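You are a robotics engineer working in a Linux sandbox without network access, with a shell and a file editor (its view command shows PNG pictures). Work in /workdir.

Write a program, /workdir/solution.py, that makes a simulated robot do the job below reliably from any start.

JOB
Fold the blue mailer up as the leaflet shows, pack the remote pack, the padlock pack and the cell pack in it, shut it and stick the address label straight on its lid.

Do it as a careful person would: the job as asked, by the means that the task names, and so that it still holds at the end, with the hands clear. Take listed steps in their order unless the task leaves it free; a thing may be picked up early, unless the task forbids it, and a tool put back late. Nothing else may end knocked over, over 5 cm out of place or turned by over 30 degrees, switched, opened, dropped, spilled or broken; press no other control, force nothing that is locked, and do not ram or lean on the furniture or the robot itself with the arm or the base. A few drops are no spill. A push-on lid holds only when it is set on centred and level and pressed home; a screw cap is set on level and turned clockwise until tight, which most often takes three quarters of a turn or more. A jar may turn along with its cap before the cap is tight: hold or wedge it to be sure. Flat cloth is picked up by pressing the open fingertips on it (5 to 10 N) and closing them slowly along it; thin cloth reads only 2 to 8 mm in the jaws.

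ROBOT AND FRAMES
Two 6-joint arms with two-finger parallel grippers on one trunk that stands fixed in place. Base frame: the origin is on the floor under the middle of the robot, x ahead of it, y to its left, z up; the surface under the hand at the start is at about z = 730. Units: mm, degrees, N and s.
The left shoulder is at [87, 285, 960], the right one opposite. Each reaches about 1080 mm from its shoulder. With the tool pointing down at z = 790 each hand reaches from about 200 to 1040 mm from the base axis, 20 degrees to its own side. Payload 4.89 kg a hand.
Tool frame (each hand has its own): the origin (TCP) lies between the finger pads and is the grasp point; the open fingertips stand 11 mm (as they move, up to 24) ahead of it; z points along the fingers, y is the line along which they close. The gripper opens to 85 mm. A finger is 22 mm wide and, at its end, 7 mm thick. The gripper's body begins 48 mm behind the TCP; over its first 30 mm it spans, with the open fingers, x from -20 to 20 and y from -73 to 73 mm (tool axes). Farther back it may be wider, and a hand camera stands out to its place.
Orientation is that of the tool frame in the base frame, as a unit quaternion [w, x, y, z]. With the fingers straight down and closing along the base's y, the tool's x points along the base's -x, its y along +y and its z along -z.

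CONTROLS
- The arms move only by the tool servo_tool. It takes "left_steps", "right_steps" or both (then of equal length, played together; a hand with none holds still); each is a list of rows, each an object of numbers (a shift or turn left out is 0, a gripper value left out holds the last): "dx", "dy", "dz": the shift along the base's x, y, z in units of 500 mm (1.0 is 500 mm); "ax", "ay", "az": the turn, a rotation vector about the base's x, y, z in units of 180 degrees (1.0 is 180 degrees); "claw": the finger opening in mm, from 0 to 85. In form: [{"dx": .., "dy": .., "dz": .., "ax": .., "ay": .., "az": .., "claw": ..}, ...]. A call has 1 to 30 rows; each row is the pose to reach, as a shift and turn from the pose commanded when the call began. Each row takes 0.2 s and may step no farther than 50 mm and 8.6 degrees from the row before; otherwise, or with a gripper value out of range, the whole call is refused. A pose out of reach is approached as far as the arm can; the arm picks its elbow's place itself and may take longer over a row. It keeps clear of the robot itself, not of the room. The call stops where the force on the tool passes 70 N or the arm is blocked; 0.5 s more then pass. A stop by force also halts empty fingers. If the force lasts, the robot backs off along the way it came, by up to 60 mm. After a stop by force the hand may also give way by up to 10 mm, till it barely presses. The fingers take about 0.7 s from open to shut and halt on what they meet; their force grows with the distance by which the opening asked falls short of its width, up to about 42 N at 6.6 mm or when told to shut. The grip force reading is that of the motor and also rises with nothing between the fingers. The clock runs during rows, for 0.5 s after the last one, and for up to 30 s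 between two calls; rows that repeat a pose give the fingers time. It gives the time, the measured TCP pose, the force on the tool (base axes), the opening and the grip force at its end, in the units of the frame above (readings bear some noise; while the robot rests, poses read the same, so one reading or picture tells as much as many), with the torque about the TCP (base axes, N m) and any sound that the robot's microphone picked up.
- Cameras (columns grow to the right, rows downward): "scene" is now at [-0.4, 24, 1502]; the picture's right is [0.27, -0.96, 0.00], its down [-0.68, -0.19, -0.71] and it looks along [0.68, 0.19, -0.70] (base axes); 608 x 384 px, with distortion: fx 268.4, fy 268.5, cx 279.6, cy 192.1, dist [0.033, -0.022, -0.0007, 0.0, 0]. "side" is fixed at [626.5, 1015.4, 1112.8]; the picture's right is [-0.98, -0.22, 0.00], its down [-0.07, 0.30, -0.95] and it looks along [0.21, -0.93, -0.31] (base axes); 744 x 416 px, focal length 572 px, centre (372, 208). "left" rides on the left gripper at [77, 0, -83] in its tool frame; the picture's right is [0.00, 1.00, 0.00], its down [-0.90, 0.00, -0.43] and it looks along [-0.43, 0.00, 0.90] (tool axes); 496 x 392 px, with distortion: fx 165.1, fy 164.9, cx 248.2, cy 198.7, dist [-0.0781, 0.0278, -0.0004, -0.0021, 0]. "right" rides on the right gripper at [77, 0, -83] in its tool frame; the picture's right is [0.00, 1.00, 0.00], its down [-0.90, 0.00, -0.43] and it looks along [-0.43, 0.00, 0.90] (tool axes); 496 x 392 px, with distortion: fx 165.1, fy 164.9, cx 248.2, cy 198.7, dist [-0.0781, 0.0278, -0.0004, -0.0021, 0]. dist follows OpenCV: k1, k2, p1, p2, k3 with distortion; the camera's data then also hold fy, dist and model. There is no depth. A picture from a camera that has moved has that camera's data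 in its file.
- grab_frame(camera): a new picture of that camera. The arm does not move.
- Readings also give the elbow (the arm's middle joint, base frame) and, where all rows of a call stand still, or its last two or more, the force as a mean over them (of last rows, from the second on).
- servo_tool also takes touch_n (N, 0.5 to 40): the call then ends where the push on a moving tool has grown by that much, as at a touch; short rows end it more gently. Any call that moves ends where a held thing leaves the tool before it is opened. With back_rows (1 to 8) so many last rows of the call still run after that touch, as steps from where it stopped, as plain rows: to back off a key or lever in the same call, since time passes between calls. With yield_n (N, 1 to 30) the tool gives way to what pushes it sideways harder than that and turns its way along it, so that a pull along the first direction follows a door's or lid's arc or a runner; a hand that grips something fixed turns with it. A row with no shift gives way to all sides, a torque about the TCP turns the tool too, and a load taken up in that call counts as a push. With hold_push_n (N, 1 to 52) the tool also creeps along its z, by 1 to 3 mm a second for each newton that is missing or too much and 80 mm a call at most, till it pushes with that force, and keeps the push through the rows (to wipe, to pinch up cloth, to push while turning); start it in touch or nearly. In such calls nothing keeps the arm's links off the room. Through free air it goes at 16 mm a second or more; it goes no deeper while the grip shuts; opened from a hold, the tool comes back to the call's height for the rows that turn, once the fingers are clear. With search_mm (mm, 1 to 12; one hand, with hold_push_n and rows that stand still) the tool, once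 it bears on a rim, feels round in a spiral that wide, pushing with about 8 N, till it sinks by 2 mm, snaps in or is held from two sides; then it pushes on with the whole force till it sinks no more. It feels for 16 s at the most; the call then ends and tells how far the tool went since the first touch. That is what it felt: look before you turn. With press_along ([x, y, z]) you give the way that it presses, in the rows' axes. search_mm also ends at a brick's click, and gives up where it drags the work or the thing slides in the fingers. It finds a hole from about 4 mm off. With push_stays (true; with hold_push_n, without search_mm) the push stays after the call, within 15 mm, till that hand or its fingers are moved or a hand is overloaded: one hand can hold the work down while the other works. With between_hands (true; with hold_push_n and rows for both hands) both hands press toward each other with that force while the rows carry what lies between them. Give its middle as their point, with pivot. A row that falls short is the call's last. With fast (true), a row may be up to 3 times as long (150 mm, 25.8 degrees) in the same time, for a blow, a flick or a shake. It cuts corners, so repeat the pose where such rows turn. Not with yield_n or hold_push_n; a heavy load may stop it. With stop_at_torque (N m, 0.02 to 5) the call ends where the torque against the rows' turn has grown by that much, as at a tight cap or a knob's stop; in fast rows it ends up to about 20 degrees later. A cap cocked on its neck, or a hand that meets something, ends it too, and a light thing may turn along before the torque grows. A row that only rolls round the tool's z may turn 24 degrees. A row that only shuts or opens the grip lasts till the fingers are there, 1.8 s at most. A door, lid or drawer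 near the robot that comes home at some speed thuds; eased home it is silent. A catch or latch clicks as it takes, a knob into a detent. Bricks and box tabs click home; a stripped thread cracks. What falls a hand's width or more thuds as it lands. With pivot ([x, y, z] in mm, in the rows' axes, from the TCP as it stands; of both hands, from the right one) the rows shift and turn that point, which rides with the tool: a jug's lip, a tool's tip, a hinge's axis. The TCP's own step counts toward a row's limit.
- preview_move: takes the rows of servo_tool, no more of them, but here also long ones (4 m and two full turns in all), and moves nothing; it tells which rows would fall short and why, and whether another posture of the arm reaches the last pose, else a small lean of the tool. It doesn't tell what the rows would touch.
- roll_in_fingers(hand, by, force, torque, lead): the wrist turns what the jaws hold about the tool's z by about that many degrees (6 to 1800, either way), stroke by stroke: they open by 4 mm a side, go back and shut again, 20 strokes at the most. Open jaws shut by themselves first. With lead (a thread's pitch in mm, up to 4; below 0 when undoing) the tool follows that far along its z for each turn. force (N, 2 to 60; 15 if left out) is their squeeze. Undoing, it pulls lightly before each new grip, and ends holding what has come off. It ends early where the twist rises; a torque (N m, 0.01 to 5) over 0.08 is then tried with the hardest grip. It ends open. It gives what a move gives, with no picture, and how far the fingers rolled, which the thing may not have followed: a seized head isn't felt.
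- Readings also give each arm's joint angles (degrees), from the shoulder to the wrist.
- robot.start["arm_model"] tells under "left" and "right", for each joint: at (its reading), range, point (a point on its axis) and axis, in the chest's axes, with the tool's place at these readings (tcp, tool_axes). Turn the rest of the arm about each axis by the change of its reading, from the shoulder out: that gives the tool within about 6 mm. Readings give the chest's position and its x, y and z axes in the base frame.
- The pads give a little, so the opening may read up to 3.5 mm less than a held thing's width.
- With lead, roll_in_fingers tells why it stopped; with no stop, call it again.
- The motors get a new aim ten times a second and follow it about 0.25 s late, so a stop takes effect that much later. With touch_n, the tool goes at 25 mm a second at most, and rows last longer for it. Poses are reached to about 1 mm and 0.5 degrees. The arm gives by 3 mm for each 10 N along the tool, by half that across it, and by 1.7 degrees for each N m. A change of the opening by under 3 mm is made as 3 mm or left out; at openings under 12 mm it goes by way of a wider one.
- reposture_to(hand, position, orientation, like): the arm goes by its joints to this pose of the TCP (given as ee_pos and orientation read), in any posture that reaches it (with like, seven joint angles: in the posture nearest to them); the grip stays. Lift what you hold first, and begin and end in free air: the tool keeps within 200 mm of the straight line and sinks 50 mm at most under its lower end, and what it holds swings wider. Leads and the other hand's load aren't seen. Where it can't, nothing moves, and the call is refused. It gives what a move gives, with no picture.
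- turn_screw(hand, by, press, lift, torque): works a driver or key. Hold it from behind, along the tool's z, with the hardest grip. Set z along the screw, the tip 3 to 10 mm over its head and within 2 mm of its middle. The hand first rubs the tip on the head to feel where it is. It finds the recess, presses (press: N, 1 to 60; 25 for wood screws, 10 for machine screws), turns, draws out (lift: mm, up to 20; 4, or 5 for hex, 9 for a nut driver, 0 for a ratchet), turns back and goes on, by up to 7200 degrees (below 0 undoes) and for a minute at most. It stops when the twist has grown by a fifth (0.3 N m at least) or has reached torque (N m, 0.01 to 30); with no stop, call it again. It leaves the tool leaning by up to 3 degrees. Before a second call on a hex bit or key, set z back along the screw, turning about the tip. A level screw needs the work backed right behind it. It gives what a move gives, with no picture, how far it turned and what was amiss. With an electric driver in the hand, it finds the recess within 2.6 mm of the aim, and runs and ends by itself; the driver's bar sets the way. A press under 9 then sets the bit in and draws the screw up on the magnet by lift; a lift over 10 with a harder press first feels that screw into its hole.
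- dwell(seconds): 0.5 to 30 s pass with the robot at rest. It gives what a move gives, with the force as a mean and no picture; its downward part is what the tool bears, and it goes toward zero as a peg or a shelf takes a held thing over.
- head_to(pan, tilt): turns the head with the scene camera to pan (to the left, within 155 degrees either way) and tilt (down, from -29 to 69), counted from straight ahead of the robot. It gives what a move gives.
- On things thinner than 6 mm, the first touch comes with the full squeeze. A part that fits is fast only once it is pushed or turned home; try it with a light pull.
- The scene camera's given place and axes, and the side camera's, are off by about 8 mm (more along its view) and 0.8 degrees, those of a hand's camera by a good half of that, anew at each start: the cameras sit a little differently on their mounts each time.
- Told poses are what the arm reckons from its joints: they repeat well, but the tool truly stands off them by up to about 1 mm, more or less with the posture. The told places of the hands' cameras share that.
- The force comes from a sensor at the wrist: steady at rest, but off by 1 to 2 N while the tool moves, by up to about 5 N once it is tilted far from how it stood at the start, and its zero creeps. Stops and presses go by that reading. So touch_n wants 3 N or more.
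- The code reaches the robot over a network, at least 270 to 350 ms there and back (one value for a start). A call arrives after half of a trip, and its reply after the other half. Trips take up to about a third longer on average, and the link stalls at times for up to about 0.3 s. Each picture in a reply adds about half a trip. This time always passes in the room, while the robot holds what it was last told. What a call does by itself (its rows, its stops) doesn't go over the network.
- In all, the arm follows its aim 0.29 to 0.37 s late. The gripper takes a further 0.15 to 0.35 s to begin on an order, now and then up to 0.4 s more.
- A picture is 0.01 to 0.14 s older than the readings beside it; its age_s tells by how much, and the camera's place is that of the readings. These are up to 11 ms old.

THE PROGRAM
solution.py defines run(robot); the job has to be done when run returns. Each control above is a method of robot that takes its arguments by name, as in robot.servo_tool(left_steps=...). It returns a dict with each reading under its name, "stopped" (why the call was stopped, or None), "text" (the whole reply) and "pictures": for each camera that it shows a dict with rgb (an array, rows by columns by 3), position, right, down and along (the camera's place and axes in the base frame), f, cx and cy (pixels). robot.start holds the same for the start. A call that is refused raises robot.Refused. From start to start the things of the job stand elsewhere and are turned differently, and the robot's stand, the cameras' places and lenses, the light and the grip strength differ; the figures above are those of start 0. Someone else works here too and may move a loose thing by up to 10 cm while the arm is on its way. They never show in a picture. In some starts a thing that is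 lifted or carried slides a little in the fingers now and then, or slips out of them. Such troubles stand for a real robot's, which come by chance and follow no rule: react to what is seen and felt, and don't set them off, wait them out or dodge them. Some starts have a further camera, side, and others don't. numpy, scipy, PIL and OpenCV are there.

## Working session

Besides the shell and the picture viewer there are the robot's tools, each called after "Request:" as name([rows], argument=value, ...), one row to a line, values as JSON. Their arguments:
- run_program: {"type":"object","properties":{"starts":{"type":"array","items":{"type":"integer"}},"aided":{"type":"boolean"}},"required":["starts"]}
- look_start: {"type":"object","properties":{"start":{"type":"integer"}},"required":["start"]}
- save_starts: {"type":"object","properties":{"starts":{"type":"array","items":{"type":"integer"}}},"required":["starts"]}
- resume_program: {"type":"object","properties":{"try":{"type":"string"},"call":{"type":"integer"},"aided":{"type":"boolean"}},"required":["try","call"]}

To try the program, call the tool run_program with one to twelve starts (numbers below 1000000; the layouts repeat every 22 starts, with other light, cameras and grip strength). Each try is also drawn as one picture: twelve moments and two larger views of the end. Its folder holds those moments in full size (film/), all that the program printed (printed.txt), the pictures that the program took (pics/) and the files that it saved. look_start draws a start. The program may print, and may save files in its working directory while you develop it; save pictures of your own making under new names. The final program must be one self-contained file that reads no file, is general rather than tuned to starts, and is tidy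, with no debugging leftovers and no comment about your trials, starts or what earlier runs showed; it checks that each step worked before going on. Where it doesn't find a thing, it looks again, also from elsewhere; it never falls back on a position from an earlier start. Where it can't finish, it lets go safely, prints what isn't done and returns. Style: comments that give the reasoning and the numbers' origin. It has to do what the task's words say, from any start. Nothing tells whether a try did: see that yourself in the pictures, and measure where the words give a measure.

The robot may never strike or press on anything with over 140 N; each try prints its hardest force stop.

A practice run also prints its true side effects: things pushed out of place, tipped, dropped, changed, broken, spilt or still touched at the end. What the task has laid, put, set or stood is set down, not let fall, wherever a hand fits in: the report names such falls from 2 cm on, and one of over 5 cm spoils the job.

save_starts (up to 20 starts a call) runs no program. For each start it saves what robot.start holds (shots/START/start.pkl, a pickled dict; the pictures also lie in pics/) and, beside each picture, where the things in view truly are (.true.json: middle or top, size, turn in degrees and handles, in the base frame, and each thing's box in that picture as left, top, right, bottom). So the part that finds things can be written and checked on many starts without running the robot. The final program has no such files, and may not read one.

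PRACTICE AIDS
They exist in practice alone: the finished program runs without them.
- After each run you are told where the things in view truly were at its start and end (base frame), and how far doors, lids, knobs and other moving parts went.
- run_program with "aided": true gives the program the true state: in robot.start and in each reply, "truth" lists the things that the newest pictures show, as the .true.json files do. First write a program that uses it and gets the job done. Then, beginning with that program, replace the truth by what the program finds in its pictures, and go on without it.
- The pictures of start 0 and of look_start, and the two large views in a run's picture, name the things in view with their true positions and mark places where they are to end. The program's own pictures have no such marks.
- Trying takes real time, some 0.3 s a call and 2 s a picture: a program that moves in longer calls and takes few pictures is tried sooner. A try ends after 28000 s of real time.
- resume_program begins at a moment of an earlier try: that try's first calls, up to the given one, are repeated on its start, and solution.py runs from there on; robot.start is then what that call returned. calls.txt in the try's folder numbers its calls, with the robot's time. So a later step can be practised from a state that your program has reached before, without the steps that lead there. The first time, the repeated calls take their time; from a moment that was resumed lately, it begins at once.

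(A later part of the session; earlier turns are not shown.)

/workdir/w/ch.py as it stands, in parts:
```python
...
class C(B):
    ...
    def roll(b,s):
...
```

```bash
cd /workdir
grep -n -A40 "to110" runs/010_start2/log.txt | cut -c1-190; tail -5 runs/010_start2/printed.txt | cut -c1-600; grep -B1 -A3 "#2 bu0" runs/022_start2/text.txt | cut -c1-300 | head
```

```text
79:#45 to110 t112 L[-45.4  25.3  41.5] F[-4.7 -1.1 -1.1] w0 R[ 69.1 -27.5   7.4] F[ 0.8 -0.2 20.2] w87
80-      M[0. 0. 2.] y-1 t0 LO=1 LfE=0 RO=1 RT=-0 RbE=0 RfE=0 RlidW=0 b=0 f=107 lid=0
81-#46  off95 t114 L[-55.9  25.4  44.2] F[-2.5 -1.3  1.1] w0 R[ 69.  -27.6   7.4] F[ 0.9 -0.3 20.3] w87
82-      M[0. 0. 1.] y-1 t0 LO=1 LfE=0 RO=1 RT=-0 RbE=0 RfE=0 RlidW=0 b=-0 f=94 lid=0
83-#47  off80 t116 L[-66.8  25.   41.6] F[-2.4 -2.  -0.7] w0 R[ 69.  -27.6   7.4] F[ 0.7 -0.5 20.2] w87
84-      M[0. 0. 2.] y-1 t0 LO=1 LfE=0 RO=1 RT=-0 RbE=0 RfE=0 RlidW=0 b=-0 f=80 lid=0
85-#48  off65 t119 L[-77.2  25.3  37.2] F[-2.2 -1.5 -0.7] w0 R[ 69.  -27.6   7.4] F[ 0.6 -0.5 20.2] w87
86-      M[0. 0. 2.] y-1 t0 LbE=0 LfE=0 RO=1 RT=-0 RbE=0 RfE=0 RlidW=0 b=-0 f=67 lid=0
87-#49  off50 t121 L[-86.2  25.   29.8] F[-1.5 -1.9 -0.3] w0 R[ 69.  -27.6   7.4] F[ 0.5 -0.5 20.4] w87
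88-      M[0. 0. 1.] y-1 t0 LbE=0 LfE=0 RO=1 RT=-0 RbE=0 RfE=0 RlidW=0 b=-0 f=56 lid=0
89-#50  off35 t124 L[-93.7  24.8  21. ] F[-1.2 -2.6  0. ] w0 R[ 69.  -27.6   7.4] F[ 0.6 -0.3 20.2] w87
90-      M[0. 0. 1.] y-1 t0 LbE=0 LfE=0 RO=1 RT=-0 RbE=0 RfE=0 RlidW=0 b=-0 f=56 lid=0
91-#51  off20 t126 L[-99.2  25.4   9.7] F[-1.5 -2.3 -0.1] w0 R[ 69.  -27.6   7.4] F[ 0.7 -0.4 20.4] w87
92-      M[0. 0. 1.] y-1 t0 LbE=0 LfE=0 RO=1 RT=-0 RbE=0 RfE=0 RlidW=0 b=-0 f=56 lid=0
93-#52 to130 t132 L[-31.6  25.1  36.2] F[-3.3 -1.1  1.2] w0 R[ 69.  -27.5   7.4] F[ 0.5 -0.5 20.3] w87
94-      M[0. 0. 1.] y-1 t0 LO=1 LfE=0 RO=1 RT=-0 RbE=0 RfE=0 RlidW=0 b=-0 f=125 lid=0
95-#54  off115 t135 L[-41.  25.  41.] F[-2.3 -1.   1.5] w0 R[ 69.  -27.6   7.4] F[ 0.8 -0.5 20.2] w87
96-      M[0. 0. 1.] y-1 t0 LO=1 LfE=0 RO=1 RT=-0 RbE=0 RfE=0 RlidW=0 b=-0 f=112 lid=0
97-#55  off100 t137 L[-51.8  25.1  42.6] F[-1.9 -0.7  0.6] w0 R[ 69.  -27.6   7.4] F[ 1.  -0.3 20.2] w87
98-      M[0. 0. 1.] y-1 t0 LO=1 LfE=0 RO=1 RT=-0 RbE=0 RfE=0 RlidW=0 b=-0 f=99 lid=0
99-#56  off85 t140 L[-63.2  25.   42.4] F[-2.2 -2.1 -0.4] w0 R[ 69.1 -27.6   7.4] F[ 0.7 -0.2 20.4] w87
100-      M[0. 0. 1.] y-1 t0 LO=1 LfE=0 RO=1 RT=-0 RbE=0 RfE=0 RlidW=0 b=-0 f=85 lid=0
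101-#57  off70 t142 L[-73.4  25.7  38.8] F[-1.4 -1.4 -0.3] w0 R[ 69.1 -27.6   7.4] F[ 0.7 -0.2 20.4] w87
102-      M[0. 0. 1.] y-1 t0 LO=1 LfE=0 RO=1 RT=-0 RbE=0 RfE=0 RlidW=0 b=-0 f=71 lid=0
103-#58  off55 t144 L[-83.3  25.   32.5] F[-1.3 -2.3 -0.3] w0 R[ 69.1 -27.5   7.4] F[ 0.6  0.  20.2] w87
104-      M[0. 0. 1.] y-1 t0 LbE=0 LfE=0 RO=1 RT=-0 RbE=0 RfE=0 RlidW=0 b=-0 f=68 lid=0
105-#59  off40 t147 L[-92.1  25.3  24.3] F[-1.4 -2.2 -0.1] w0 R[ 69.1 -27.6   7.4] F[ 0.6 -0.4 20.4] w87
106-      M[0. 0. 1.] y-1 t0 LbE=0 LfE=0 RO=1 RT=-0 RbE=0 RfE=0 RlidW=0 b=-0 f=68 lid=0
107-#60 to150 t153 L[-23.8  25.2  29.5] F[-16.7   0.8  15.7] w0 R[ 70.6 -27.9   7.5] F[ 8.7  1.9 18.2] w87
108-      M[1. 0. 1.] y-2 t0 LO=0 LfE=-4 RO=0 RT=-0 RbE=0 RfE=-4 RlidW=0 b=-0 f=136 lid=0
109-#61  off135 t155 L[-28.1  25.1  33.5] F[-0.8 -0.5  1.8] w0 R[ 69.2 -27.5   7.2] F[ 2.6 -0.6 19.5] w87
110-      M[1. 0. 1.] y-2 t0 LO=0 LfE=-1 RO=0 RT=-0 RbE=0 RfE=-1 RlidW=0 b=-0 f=131 lid=0
111-#62  off120 t158 L[-37.5  25.2  39.8] F[-2.  -0.7  0.4] w0 R[ 69.1 -27.5   7.2] F[ 2.4 -0.5 19.5] w87
112-      M[1. 0. 1.] y-2 t0 LO=0 LfE=-1 RO=0 RT=-0 RbE=0 RfE=-1 RlidW=0 b=-0 f=117 lid=0
113-#63  off105 t161 L[-47.4  24.8  42.3] F[-2.1 -1.3  0.8] w0 R[ 69.1 -27.5   7.2] F[ 2.3 -0.6 19.4] w87
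114-      M[1. 0. 1.] y-2 t0 LO=0 LfE=-1 RO=0 RT=-0 RbE=0 RfE=-1 RlidW=0 b=-0 f=104 lid=0
115-#64  off90 t163 L[-58.9  24.2  42. ] F[-1.7 -1.7 -0.6] w0 R[ 69.1 -27.5   7.2] F[ 2.2 -0.4 19.5] w87
116-      M[1. 0. 1.] y-2 t0 LO=0 LfE=-1 RO=0 RT=-0 RbE=0 RfE=-1 RlidW=0 b=-0 f=89 lid=0
117-#65  off75 t166 L[-69.2  25.1  40. ] F[-1.3 -1.9 -0.7] w0 R[ 69.1 -27.5   7.2] F[ 2.2 -0.5 19.5] w87
118-      M[1. 0. 1.] y-2 t0 LO=0 LfE=-1 RO=0 RT=-0 RbE=0 RfE=-1 RlidW=0 b=-0 f=77 lid=0
119-#66  off60 t168 L[-79.8  24.6  34. ] F[-1.3 -2.2 -0.4] w0 R[ 69.1 -27.5   7.2] F[ 2.  -0.6 19.5] w87
stopped in row 13 (right hand): the force on the tool passed its limit at 70 N (the readings are from after the stop); the commanded pose is now the measured one
#2 bu0
time_s: 116.0
left_ee_pos: [636.0, 245.8, 800.6]
left_orientation: [0.15, 0.696, 0.684, -0.158]
```

```bash
cd /workdir; ls; wc -l w/*.py; cat solution.py; nproc; free -g
```

```text
pics
runs
shots
solution.py
start0
w
  125 w/ch.py
   98 w/ch2.py
   33 w/lay.py
   96 w/lib.py
   36 w/lib0.py
   14 w/mont.py
   22 w/ortho.py
   17 w/parts.py
  166 w/sim.py
   12 w/summ.py
    5 w/t1.py
    7 w/t2.py
    5 w/t3.py
    8 w/t4.py
  644 total
import sys; sys.path.insert(0,'/workdir/w')
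from ch2 import *
def run(robot):
    b=D(robot); b.frame(); T=b.T; s=-1; b.claw['left']=0
    try:
        b.back_up(s,a0=14); b.pic('side'); b.pic('right')
    except Stop: pass
2
               total        used        free      shared  buff/cache   available
Mem:               3           0           3           0           0           3
Swap:              0           0           0
```

```bash
cd /workdir; cat w/lib.py; cat w/ch.py; cat w/ch2.py
```

```text
import numpy as np, time, json, pickle
from scipy.spatial.transform import Rotation as Rot
np.set_printoptions(precision=1,suppress=True,linewidth=200)
A=lambda *x: np.array(x,float)
def q2R(q): return Rot.from_quat([q[1],q[2],q[3],q[0]]).as_matrix()
def R2q(R):
    x,y,z,w=Rot.from_matrix(R).as_quat(); return [float(w),float(x),float(y),float(z)]
DOWN=np.diag([-1.,1,-1])
def rz(a): return Rot.from_euler('z',a,degrees=True).as_matrix()
def ry(a): return Rot.from_euler('y',a,degrees=True).as_matrix()
def rx(a): return Rot.from_euler('x',a,degrees=True).as_matrix()
sind=lambda a:np.sin(np.radians(a)); cosd=lambda a:np.cos(np.radians(a))
def reach(w): return 11+np.sqrt(57.5**2-(37-(85-w)/2)**2)-44
HS=('left','right')
SHORT={'left':'L','right':'R','front':'f','back':'b','ear':'E','wall':'','outer':'O','inner':'I','top':'T','lid':'lid','wing':'W'}
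class Stop(Exception): pass
class B:
    def __init__(s,robot):
        s.r=robot; s.last=robot.start; s.n=0
        s.cmd={}; s.claw={}
        for h in HS: s.sync(h); s.claw[h]=float(np.clip(round(s.last[h+'_grip_width']),0,85))
        s.O=A(0,0,730); s.F=np.eye(3)
    def sync(s,h): s.cmd[h]=(np.array(s.last[h+'_ee_pos'],float),q2R(s.last[h+'_orientation']))
    def thing(s,n):
        for t in s.last.get('truth',[]):
            if t['name']==n: return t
    def frame(s):
        t=s.thing('blue mailer'); s.O=A(*t['centre'][:2],730); s.F=rz(t['yaw']+90)
    def T(s,p,R,w=None,at=(0,0,0)):
        "tool pose with the point `at` (from the middle of the fingertips' ends, tool axes) at p; all in the mailer frame"
        R=s.F@R; return (s.O+s.F@A(*p)-R@(A(*at)+A(0,0,reach(w or 0))),R,w)
    def tip(s,h):
        R=q2R(s.last[h+'_orientation'])
        return s.F.T@(np.array(s.last[h+'_ee_pos'])+R[:,2]*reach(min(85,max(0,s.last[h+'_grip_width'])))-s.O)
    def log(s,tag=''):
        r=s.last; o=f"#{s.n} {tag}"; V=lambda v,d=1:'('+','.join(f'{x:.{d}f}' for x in v)+')'
        for h in HS: o+=f" {h[0].upper()}{V(s.tip(h),0)}F{V(s.F.T@np.array(r[h+'_contact_force']),0)}w{r[h+'_grip_width']:.0f}"
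        if r.get('stopped'): o+=' STOP:'+str(r['stopped'])[:60]
        for l in r['text'].split('\n'):
            if any(k in l for k in('sound','heard','short','click')): o+=' |'+l[:150]
        m=s.thing('blue mailer')
        if m: o+=f" M{V(s.F.T@(np.array(m['centre'])-s.O),0)}y{m['yaw']+90:.0f} "+(f"t{m['tilt']} " if m['tilt'] else '')+' '.join(sorted(''.join(SHORT.get(x,x) for x in t['name'].split()[2:])+f"={t['now']:.0f}" for t in r['truth'] if 'now' in t and t['name'].startswith('blue') and abs(t['now'])>1.5))
        if type(s.r).__name__=='Fake': print(o.replace('-0,','0,').replace('-0)','0)')+s.r.report())
        else: open('log.txt','a').write(o.replace('-0,','0,').replace('-0)','0)')+'\n')
    def snap(s,tag,views=((150,25),),cam=None):
        if type(s.r).__name__=='Fake': s.r.snap(tag,views)
        elif cam: s.pic(cam)
    def go(s,tag='',step=45,astep=8,wait=0,left=None,right=None,**kw):
        tg={h:(v if isinstance(v,list) else [v]) for h,v in(('left',left),('right',right)) if v is not None}
        m=max(len(v) for v in tg.values())
        for v in tg.values(): v+= [v[-1]]*(m-len(v))
        cur={h:(*s.cmd[h],s.claw[h]) for h in tg}; rows={h:[] for h in tg}
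        for k in range(m):
            n=1
            for h in tg:
                p,R=tg[h][k][:2]
                n=max(n,int(np.ceil(np.linalg.norm(p-cur[h][0])/step)),int(np.ceil(np.degrees(Rot.from_matrix(R@cur[h][1].T).magnitude())/astep)))
            for h in tg:
                p,R,w=tg[h][k]; p0,R0,w0=cur[h]; w=w0 if w is None else w; rv=Rot.from_matrix(R@R0.T).as_rotvec()
                for j in range(1,n+1): rows[h].append((p0+(p-p0)*j/n,Rot.from_rotvec(rv*j/n).as_matrix()@R0,w))
                cur[h]=(p,R,w)
        for h in tg: rows[h]+=[rows[h][-1]]*wait
        N=len(rows[h]); i=0
        while i<N:
            a={}
            for h in tg:
                p0,R0=s.cmd[h]; a[h+'_steps']=[]
                for p,R,w in rows[h][i:i+30]:
                    d=(p-p0)/500; v=Rot.from_matrix(R@R0.T).as_rotvec()/np.pi
                    a[h+'_steps'].append(dict(zip(('dx','dy','dz','ax','ay','az','claw'),map(float,(*d,*v,w)))))
            s.last=s.r.servo_tool(**a,**kw); s.n+=1
            if type(s.r).__name__!='Fake': open('text.txt','a').write(f'#{s.n} {tag}\n'+s.last['text']+'\n')
            for h in tg:
                p,R,w=rows[h][min(N,i+30)-1]; s.cmd[h]=(p,R); s.claw[h]=w
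                if 'hold_push_n' in kw or 'yield_n' in kw: s.sync(h)
            st=s.last['stopped']
            if st:
                for h in HS: s.sync(h)
                if 'left the tool' not in st: break
                s.log('  (left)'); i=min(N-1,i+int(st.split()[1])-1)
                i=min(range(max(0,i-3),i+1),key=lambda k:sum(np.linalg.norm(rows[h][k][0]-s.cmd[h][0])+3*np.degrees(Rot.from_matrix(rows[h][k][1]@s.cmd[h][1].T).magnitude()) for h in tg)-k*1e-3)
            elif 'out of reach' in s.last['text']: break
            else: i+=30
        if 'out of reach' in s.last['text']: s.log('SHORT '+tag); raise Stop()
        if tag: s.log(tag)
        return s.last
    def resync(s):
        s.dwell(.5)
        for h in HS: s.sync(h)
    def pic(s,cam='side'):
        r=s.r.grab_frame(camera=cam); s.n+=1
        if 'truth' in r: s.last=dict(s.last,truth=r['truth'])
        return r['pictures'][cam]
    def dwell(s,t,tag=''):
        s.last=s.r.dwell(seconds=t); s.n+=1
        if tag: s.log(tag)
from lib import *
def ori(z,x):
    z=A(*z);z/=np.linalg.norm(z);x=A(*x);x-=z*(z@x);x/=np.linalg.norm(x);return np.c_[x,np.cross(z,x),z]
MI=np.diag([1.,-1,1]); dirv=lambda a:A(cosd(a),sind(a))
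class C(B):
    def S(b,s,p,R,w=None,at=(0,0,0)):
        return b.T(p,R,w,at) if s>0 else b.T(MI@A(*p),MI@R@MI,w,MI@A(*at))
    def mv(b,s,tag,way,other=None,**kw):
        a,o=HS if s>0 else HS[::-1]
        return b.go(tag,**{a:way,o:other},**kw)
    def need(b,name,s,lo,hi=999):
        t=b.thing('blue mailer '+({1:'left ',-1:'right ',0:''}[s])+name)
        if t and not lo<=t['now']<=hi: b.log('FAIL '+name); raise Stop()
    def hold(b,s,u,v,w=40,tilt=35,deep=7):
        "the hand of side -s presses, for work on side s"
        R=rx(tilt)@rz(90)@DOWN; P=lambda z:b.S(s,(u,v,z),R,w,(11,0,0))
        b.mv(-s,'',[P(90),P(9)]); b.mv(-s,'hold',P(3-deep),step=4,wait=1)
    def front(b):
        T=b.T; v=45; at=(0,7,0)
        def Q(a,r=48):
            t=np.interp(a,[0,60,100,130],[55,45,30,20])
            return T((-51.4-r*cosd(a)-1.5*sind(a),v,1.5+r*sind(a)-1.5*cosd(a)),rx(-np.interp(a,[0,90],[0,15]))@ry(-t)@rz(-90)@DOWN,0,at)
        R=ry(-55)@rz(-90)@DOWN
        b.go(left=[T((-140,v,60),R,0,at),T((-135,v,-20),R,0,at)]); b.go('under',left=Q(-20))
        b.go('front',left=[Q(x) for x in range(-20,131,10)],step=10,wait=2); b.snap('front')
        b.go('off',left=[Q(x) for x in range(130,50,-10)]+[T((-100,v+30,90),ry(-40)@rz(-90)@DOWN,0,at)])
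    def ear(b,s,k,e=30):
        "k=-1 front, +1 back"
        R=ori((0,-cosd(e),-sind(e)),(0,0,1)); W=56; hh=38   # tool y = -u
        def P(r,n,w=W,back=0,z=0):   # inner finger's pad corner r outward of the ear's crease, n inside the wall
            return b.S(s,(k*(51.4+8-n),89.8+r,hh+z),R,w,(11,k*(w/2+back),0))
        b.mv(s,'',[P(70,-25,back=7,z=50),P(70,-25,back=7),P(34,-20,back=7)]); b.snap('ear0')
        b.mv(s,'ear90',[P(35*cosd(a)+1.5*sind(a),35*sind(a)+10*np.sin(np.radians(min(180,a*2))),back=7*(a<85)) for a in range(0,91,15)],step=8); b.snap('ear90')
        b.mv(s,'ear130',[P(-8,34),P(-18,28),P(-24,22)],step=8); b.snap('ear130')
        b.mv(s,'ear160',[P(-26,w/2-4,w) for w in(44,30,18,10)],step=8,wait=3); b.snap('ear160')
        b.mv(s,'',[P(-26,w/2-4,w) for w in(30,56)],wait=2)
        b.mv(s,'earoff',[P(-5,30),P(60,30),P(60,30,z=60)])
    def SP(b,s,v,z,t,w=0,y=0,u=0):
        "tool leaning t outward, closing along v; the point y (tool y, outward +) of the fingertips' ends at (u,v,z)"
        return b.S(s,(u,v,z),rx(-t)@DOWN,w,(0,y,0))
    def raise_side(b,s,u=25,top=85):
        P=lambda v,z,t,u=u:b.SP(s,v,z,t,0,-7,u)
        b.mv(s,'',[P(235,80,0),P(229,6,0)]); b.mv(s,'down',P(228,-.5,0),step=3)
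        b.mv(s,'edge',P(220.5,-.5,0),step=2,wait=1)
        def E(a,r): return 93.4+r*cosd(a)+1.5*sind(a),1.0+r*sind(a)-1.5*cosd(a)
        for a0 in (0,10,20): b.mv(s,'lift',[P(*E(a,127),0) for a in np.linspace(a0,a0+10,4)[1:]],step=9,wait=1)
        b.mv(s,'drop',[P(*E(29,135),0),P(*E(20,150),20),P(240,12,45)],step=20,wait=1)
        b.need('outer wall',s,3)
        b.mv(s,'under',[P(*E(5,112),50)],step=10,wait=1)
        b.mv(s,'up',[P(*E(a,112),45,u=u) for a in range(15,top+1,5)],step=12,wait=1); b.snap('up')
        b.mv(s,'back',[P(*E(a,112),45,u=u) for a in range(top,39,-10)]+[P(*E(35,150),45)],step=25)
    def chain(b,s,o,t,i,r,w):
        p=A(93.4,1.5)+63*dirv(o)+6.6*dirv(o+t)+r*dirv(o+t+i)
        return b.SP(s,*p,90-o-t-i,w)
    def precrease(b,s,o=45,tot=120):
        K=lambda *a:b.chain(s,*a)
        b.mv(s,'',[K(o,0,0,90,50),K(o,0,0,34,50)]); b.mv(s,'pinch',K(o,0,0,34,0),wait=4); b.snap('pinch')
        for f in (.25,.5,.75,1):
            b.mv(s,f'bend{f}',[K(o+(10-o)*x,tot/2*x,tot/2*x,34,0) for x in np.linspace(f-.25,f,4)[1:]],step=10,astep=6,wait=1)
        b.snap('bent',cam='side')
        b.mv(s,'ease',[K(10+30*x,tot/2-25*x,tot/2-25*x,34,0) for x in(.33,.67,1)],step=10,astep=6,wait=1)
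        b.mv(s,'open',K(40,tot/2-25,tot/2-25,34,40),wait=3)
        b.mv(s,'free',K(40,tot/2-25,tot/2-25,85,40),wait=1); b.snap('free',cam='side')
    def roll(b,s):
        def I(o,x,r=45):
            return A(93.4,1.5)+63*dirv(o)+6.6*dirv(o+x/2)+r*dirv(o+x)+1.5*dirv(o+x-90)
        def O(o,r): return A(93.4,1.5)+r*dirv(o)+1.5*dirv(o-90)
        def two(o,x,r1,r=45):
            p=I(o,x,r); d=p-O(o,r1); return b.SP(s,*p,np.degrees(np.arctan2(d[1],-d[0])),np.linalg.norm(d),-np.linalg.norm(d)/2)
        def one(o,t,back=0,r=45,w=85): return b.SP(s,*(O(o,r)+back*dirv(90-t)),t,w,w/2)
        b.mv(s,'',[b.SP(s,190,160,30,85),one(22,60,90),one(22,60)],step=30); b.snap('r0')
        b.mv(s,'r1',[one(o,np.interp(o,[30,90],[60,52])) for o in range(30,91,10)],step=8,astep=5,wait=1); b.snap('r1',cam='side')
        b.need('outer wall',s,80)
        b.mv(s,'x90',[two(90,x,45) for x in(50,60,70,80,90)],step=5,astep=4,wait=1); b.snap('x90')
        b.mv(s,'x135',[two(90,x,z) for x,z in((100,44),(110,41),(120,37),(135,33))],step=5,astep=4,wait=1); b.snap('x135',cam='side')
        for w in (30,24,18,14,10,0):
            b.mv(s,f'w{w}',b.SP(s,95-max(w,9.6)/2,32,0,w),wait=3)
        b.snap('shut',cam='side')
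        b.mv(s,'open',b.SP(s,90.1,32,0,30),wait=3)
        b.mv(s,'away',b.SP(s,90.1,110,0,30))
    def FW(b,s,a,r=38,w=0,v=-35,lift=0,pitch=0,lean=25):
        "hand of side -s pinching the front wall, folded to a; fingertips r from the crease"
        return b.S(s,(-51.4-r*cosd(a),v,1.5+lift+r*sind(a)),ry(a-90-pitch)@rx(lean)@rz(90)@DOWN,w)
    def pinch_front(b,s):
        b.mv(-s,'',[b.FW(s,50,130,50),b.FW(s,20,110,50),b.FW(s,0,90,50),b.FW(s,0,42,50)]); b.mv(-s,'pinchf',b.FW(s,0,42,0),wait=3); b.snap('pinchf')
    def under_side(b,s,u=10,top=85):
        P=lambda v,z,t,u=u:b.SP(s,v,z,t,0,-7,u)
        def E(a,r): return 93.4+r*cosd(a)+1.5*sind(a),1.0+r*sind(a)-1.5*cosd(a)
        b.mv(s,'lifted',[P(250,90,50),P(245,13,55)],other=b.FW(s,0,42,lift=45),step=30); b.snap('lifted',cam='side')
        b.mv(s,'under',P(210,13,55))
        b.mv(s,'lower',[P(*E(12,116),55),P(*E(15,112),55)],other=[b.FW(s,0,42,lift=10),b.FW(s,0,42,lift=0)],step=15,wait=1); b.snap('lower')
        b.need('outer wall',s,3)
        b.mv(s,'up',[P(*E(a,112),50,u=u) for a in range(20,top+1,5)],step=12,wait=1); b.snap('up')
        b.mv(s,'back',[P(*E(a,112),50,u=u) for a in range(top,39,-10)]+[P(*E(35,150),45)],step=25)
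    def flat_ear(b,s,k,top=170,lift=45):
        u=k*(51.4+26)
        def P(a,r=36):
            t=np.interp(a,[0,60,100,170],[55,50,35,0])
            return b.SP(s,*(A(89.8,1.5+lift)+r*dirv(a)+1.5*dirv(a-90)),t,0,-7,u)
        b.mv(s,'',[b.SP(s,160,80,55,0,-7,u),b.SP(s,160,lift-15,55,0,-7,u),P(-20)],other=b.FW(s,0,42,lift=lift))
        b.mv(s,'ear',[P(a) for a in range(-20,top+1,10)],step=10,wait=1); b.snap('ear')
        b.mv(s,'earoff',[P(a) for a in range(top,70,-15)]+[b.SP(s,140,80+lift,45,0,-7,u)],step=20)
    def under2(b,s,u=10):
        P=lambda v,z,t,u=u:b.SP(s,v,z,t,0,-7,u)
        def E(a,r): return 93.4+r*cosd(a)+1.5*sind(a),1.0+r*sind(a)-1.5*cosd(a)
        b.mv(s,'lifted',[P(250,90,50),P(245,13,55)],other=b.FW(s,0,42,lift=45),step=30)
        b.mv(s,'under',P(205,13,55))
        b.mv(s,'lower',[P(*E(10,112),55)],other=[b.FW(s,0,42,lift=10),b.FW(s,0,42,lift=0)],step=15,wait=1)
        b.mv(-s,'front',[b.FW(s,a,42) for a in range(0,91,6)]+[b.FW(s,91,42)]); b.snap('f')
        b.mv(s,'up',[P(*E(a,112),50,u=u*(90-a)/70) for a in range(20,91,5)],step=12,wait=1); b.snap('up')
    def roll2(b,s):
        def I(x,r=45):
            t=min(x*.85,95); return A(93.4,64.5)+6.6*dirv(90+t)+r*dirv(90+x)+1.5*dirv(x)
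        def two(x,z1,r=45):
            p=I(x,r); d=p-A(94.9,z1); return b.SP(s,*p,np.degrees(np.arctan2(d[1],-d[0])),np.linalg.norm(d),-np.linalg.norm(d)/2)
        b.mv(s,'open',[b.SP(s,*I(0),52,w,-w/2-7) for w in(10,20,30,40,50,60,68)],wait=1)
        for xs in((10,20,30),(40,50)): b.mv(s,f'x{xs[-1]}',[b.SP(s,*I(x),52,68,-34-7*(x<40)) for x in xs],step=10,wait=1)
        b.mv(s,'two',[two(60,42)],wait=2); b.snap('two')
        b.mv(s,'x90',[two(x,43) for x in(70,80,90)],step=5,astep=4,wait=1); b.snap('x90')
        b.mv(s,'x135',[two(x,z) for x,z in((100,42),(110,40),(120,37),(135,33))],step=5,astep=4,wait=1); b.snap('x135',cam='side')
        for w in (30,24,18,14,10,0):
            b.mv(s,f'w{w}',b.SP(s,95-max(w,9.6)/2,32,0,w),wait=3)
        b.snap('shut',cam='side')
        b.mv(s,'open',b.SP(s,90.1,32,0,30),wait=3)
        b.mv(s,'away',b.SP(s,90.1,110,0,30))
from ch import *
def E(a,r): return 93.4+r*cosd(a)+1.5*sind(a),1.0+r*sind(a)-1.5*cosd(a)
class D(C):
    def pinch_front(b,s,a=26):
        R=ry(a-90)@rx(25)@rz(90)@DOWN; P=lambda u,z,w:b.S(s,(u,-35,z),R,w)
        b.mv(-s,'',[P(-135,90,50),P(-132,24,50),P(-120,12,50),P(-89.2,3,50)]); b.mv(-s,'fork',[P(-89.2,3,w) for w in(35,18)],wait=2)
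        b.mv(-s,'pinchf',[P(-89.2,12,18),P(-89.2,20,18),P(-89.2,20,0)],wait=3); b.snap('pinchf')
    def swing(b,s,top=102,rest=45):
        R=ori((.08,-sind(52),-cosd(52)),(0,0,1)); H=lambda z,u=140,v=68:b.S(s,(u,v,z),R,0,(-11,0,0))
        def G(a):
            r=102.8+2*sind(min(a,90)); c=a+np.interp(a,[0,70],[26,0])
            return b.S(s,(51.4-r*cosd(a)-42*cosd(c),-35,1.5+r*sind(a)+42*sind(c)),ry(c-90)@rx(25)@rz(90)@DOWN,0)
        b.mv(s,'',[H(90,100,110),H(25),H(8)]); b.mv(s,'press',H(0),step=4,wait=1); b.snap('press')
        b.mv(-s,'swing',[G(a) for a in list(range(0,top,7))+[top]],step=25,wait=1); b.snap('swing')
        b.mv(-s,'ease',[G(a) for a in list(range(top,rest,-7))+[rest]],step=25)
        b.mv(s,'',[H(20,135,80),H(50,135,185),H(90,120,200)])
        b.mv(-s,'lay',[G(a) for a in list(range(rest,0,-7))+[0]],step=25); b.snap('lay')
    def front_up(b,s,a0=28):
        b.mv(-s,'front',[b.FW(s,a,42) for a in range(a0,91,7)]+[b.FW(s,91,42)])
    def under3(b,s,u=-15):
        P=lambda v,z,t,u=u:b.SP(s,v,z,t,0,-7,u)
        b.mv(s,'lifted',[P(200,120,55),P(250,70,55),P(245,13,55)],other=[b.FW(s,80,42,lift=15),b.FW(s,65,42,lift=40),b.FW(s,60,42,lift=45)],step=30); b.snap('lifted')
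        b.mv(s,'under',P(205,13,55))
        b.mv(s,'lower',[P(*E(10,112),55)],other=[b.FW(s,70,42,lift=20),b.FW(s,80,42),b.FW(s,91,42)],step=15,wait=1)
        b.mv(s,'up',[P(*E(a,112),50,u=u*(90-a)/70) for a in range(20,91,5)],step=12,wait=1); b.snap('up')
    def roll3(b,s):
        def I(x,r=45):
            t=min(x*.85,95); return A(93.4,64.5)+6.6*dirv(90+t)+r*dirv(90+x)+1.5*dirv(x)
        def two(x,z1,r=45):
            p=I(x,r); d=p-A(94.9,z1); return b.SP(s,*p,np.degrees(np.arctan2(d[1],-d[0])),np.linalg.norm(d),-np.linalg.norm(d)/2)
        b.mv(s,'open',[b.SP(s,*I(0),52,w,-w/2-7) for w in(10,20,30,40,50,60,68)],wait=1)
        b.mv(s,'x50',[b.SP(s,*I(x),52,68,-34-7*(x<40)) for x in (10,20,30,40,50)],step=10)
        b.mv(s,'two',[two(60,42)],wait=1); b.snap('two')
        b.mv(s,'x135',[two(x,z) for x,z in((70,43),(80,43),(90,43),(100,42),(110,40),(120,37),(135,33))],step=6,astep=5,wait=1); b.snap('x135')
        b.mv(s,'down',b.SP(s,95-17,9,0,34),step=8,wait=1)
        for w in (28,22,16,10,0): b.mv(s,f'w{w}',b.SP(s,95-max(w,9.6)/2,9,0,w),wait=2)
        b.snap('shut',cam='side')
        b.mv(s,'open',b.SP(s,90.1,9,0,30),wait=2)
        b.mv(s,'away',b.SP(s,90.1,85,0,30))
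        b.mv(s,'',b.SP(s,88,72,0,0),wait=3); b.mv(s,'top',b.SP(s,88,60,0,0),step=4,wait=1); b.mv(s,'off',b.SP(s,88,85,0,0))
    def round(b,s,tag,k,a,h,v0,A1,A2,over,el=35,yw=15,base=(51.4,1.5)):
        "push a flap round; its parent stands at angle a (k=+1 back, -1 front), hinge at v0, h up the parent"
        e1=A(0,1,0); e3=A(k*cosd(a),0,sind(a)); e2=A(-k*sind(a),0,cosd(a)); O=A(k*base[0],v0,base[1])+h*e3
        d=-cosd(el)*(cosd(yw)*e1+sind(yw)*e2)-sind(el)*e3; R=ori(d,(-1,0,0))
        Q=lambda x,y,up=0:b.S(s,O+x*e1+y*e2+A(0,0,up),R,0)
        arc=lambda a0,a1:[Q(A1*cosd(t)+2,A2*sind(t)) for t in range(a0,a1,15 if a1>a0 else -15)]
        b.mv(s,'',[Q(85,-35,25),Q(A1,-32)]); b.snap(tag+'0')
        b.mv(s,tag+'90',[Q(A1+2,-15)]+arc(0,91),step=12); b.snap(tag+'90')
        b.mv(s,tag,arc(105,151)+[Q(-A1+4,15-over)],step=10,wait=1); b.snap(tag)
        b.mv(s,tag+'off',[Q(-A1+4,A2),Q(-10,A2+8),Q(40,A2+8),Q(70,A2+8,25)],step=30)
    def back_up(b,s,a0=25,top=99,r=110):
        R=ori((.12,-cosd(22),-sind(22)),(-1,0,0))
        P=lambda a,v=104:b.S(s,(51.4+r*cosd(a)+12*sind(a),v,1.5+r*sind(a)-12*cosd(a)),R,0)
        b.mv(s,'',[b.S(s,(60,170,95),R,0),P(a0+15,175),P(a0,165)]); b.mv(s,'bu0',P(a0)); b.snap('bu0')
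        for k,q in enumerate(((a0+10,66),(70,86),(90,top+1))): b.mv(s,'bu',[P(a) for a in range(*q,5)],step=15,wait=1)
        b.snap('bu')
        b.mv(s,'buoff',[P(80),P(80,175)])
    def WP(b,s,w=0,lift=0,z=32,u=-5,dv=0):
        return b.S(s,(u,90.1+dv,z+lift),ry(-15)@DOWN,w)
    def wall_pinch(b,s):
        b.mv(s,'',[b.WP(s,36,70,dv=60),b.WP(s,36,60),b.WP(s,36)]); b.mv(s,'wpinch',b.WP(s,0),wait=3)
    def wall_release(b,s):
        b.mv(s,'',b.WP(s,36),wait=2); b.mv(s,'wrel',b.WP(s,36,65))
    def front_release(b,s):
        b.mv(-s,'frel',b.FW(s,90,42,36),wait=2); b.mv(-s,'',[b.FW(s,90,100,36)])
    def under4(b,s,u=0):
        P=lambda v,z,t,u=u:b.SP(s,v,z,t,0,-7,u)
        b.mv(s,'lifted',[P(200,120,55),P(250,70,55),P(245,13,55)],other=[b.WP(-s),b.WP(-s,0,35)],step=30); b.snap('lifted')
        b.mv(s,'under',P(205,13,55))
        b.mv(s,'lower',[P(*E(10,112),55)],other=[b.WP(-s)],step=15,wait=1)
        b.mv(s,'up',[P(*E(a,112),50) for a in range(20,91,5)],step=12,wait=1); b.snap('up')
    def tuck(b,s,top=135,lean=30,v=25):
        def G(t,l=0,r=28,w=0):
            K=A(51.4-99*sind(l),v,63.9+99*cosd(l)); c=l+t
            return b.S(s,K+r*A(-sind(c),0,cosd(c)),ry(-c)@rx(-lean)@rz(-90)@DOWN,w)
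        b.mv(s,'',[G(25,0,130,50),G(0,0,95,50),G(0,0,28,50)]); b.mv(s,'tpinch',G(0),wait=3); b.snap('tp')
        L=lambda t:np.interp(t,[0,70,top],[0,0,-18])
        b.mv(s,'tuck',[G(t,L(t)) for t in list(range(0,top,7))+[top]],wait=1); b.snap('tuck')
        b.mv(s,'tease',[G(t,L(t)) for t in range(top,69,-7)]); b.mv(s,'topen',G(72,0,28,40),wait=2); b.mv(s,'toff',G(72,0,95,40))
    def lid_hold(b,s):
        R=ori((0,-sind(35),-cosd(35)),(0,0,-1)); P=lambda z,v=90.5:b.S(s,(0,v,z),R,60,(11,0,0))
        b.mv(s,'',[P(110,125),P(72)]); b.mv(s,'lhold',P(63),step=4,wait=1); b.snap('lhold')
    def shut(b,s,v=15):
        def G(l,t,ra,rb):
            d=A(-sind(l),cosd(l)); K=A(51.4,63.9)+99*d; e=A(-sind(l+t),cosd(l+t))
            a=K-ra*d+1.5*A(d[1],-d[0]); c=K+rb*e+1.5*A(e[1],-e[0]); y=a-c; w=np.linalg.norm(y); m=(a+c)/2
            return b.S(s,(m[0],v,m[1]),ry(-np.degrees(np.arctan2(y[1],y[0])))@rz(-90)@DOWN,w)
        def F(l,ra,tilt,w=85,back=0,z=0):
            d=A(-sind(l),cosd(l)); a=A(51.4,63.9)+(99-ra)*d+(1.5+back)*A(d[1],-d[0])
            return b.S(s,(a[0],v,a[1]+z),ry(-tilt)@rz(-90)@DOWN,w,(0,w/2,0))
        b.mv(s,'',[F(0,25,5,back=10,z=70),F(0,25,5,back=10)]); b.snap('s0')
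        b.mv(s,'s25',[F(l,25,5) for l in range(0,26,5)],step=12); b.snap('s25')
        b.mv(s,'s40',[G(30,72,25,48),G(36,82,27,46),G(41,92,29,44)],wait=2)
        b.mv(s,'s48',[G(44,102,30,42),G(47,109,31,40),G(50,114,32,38)],wait=2); b.snap('s50')
        b.mv(s,'s64',[G(l,114,32,38) for l in(54,58,62,64)],wait=1); b.snap('s64',cam='side')
        b.mv(s,'sopen',[F(64,32,25,w) for w in(50,60,70,80)],wait=1)
        b.mv(s,'s88',[F(l,28,np.interp(l,[64,85],[25,0]),80) for l in(68,72,76,80,84,88)],step=8,wait=1); b.snap('s88')
        b.mv(s,'s92',F(92,28,0,80),wait=1); b.mv(s,'soff',F(90,28,0,80,z=50)); b.snap('end',cam='side')
```

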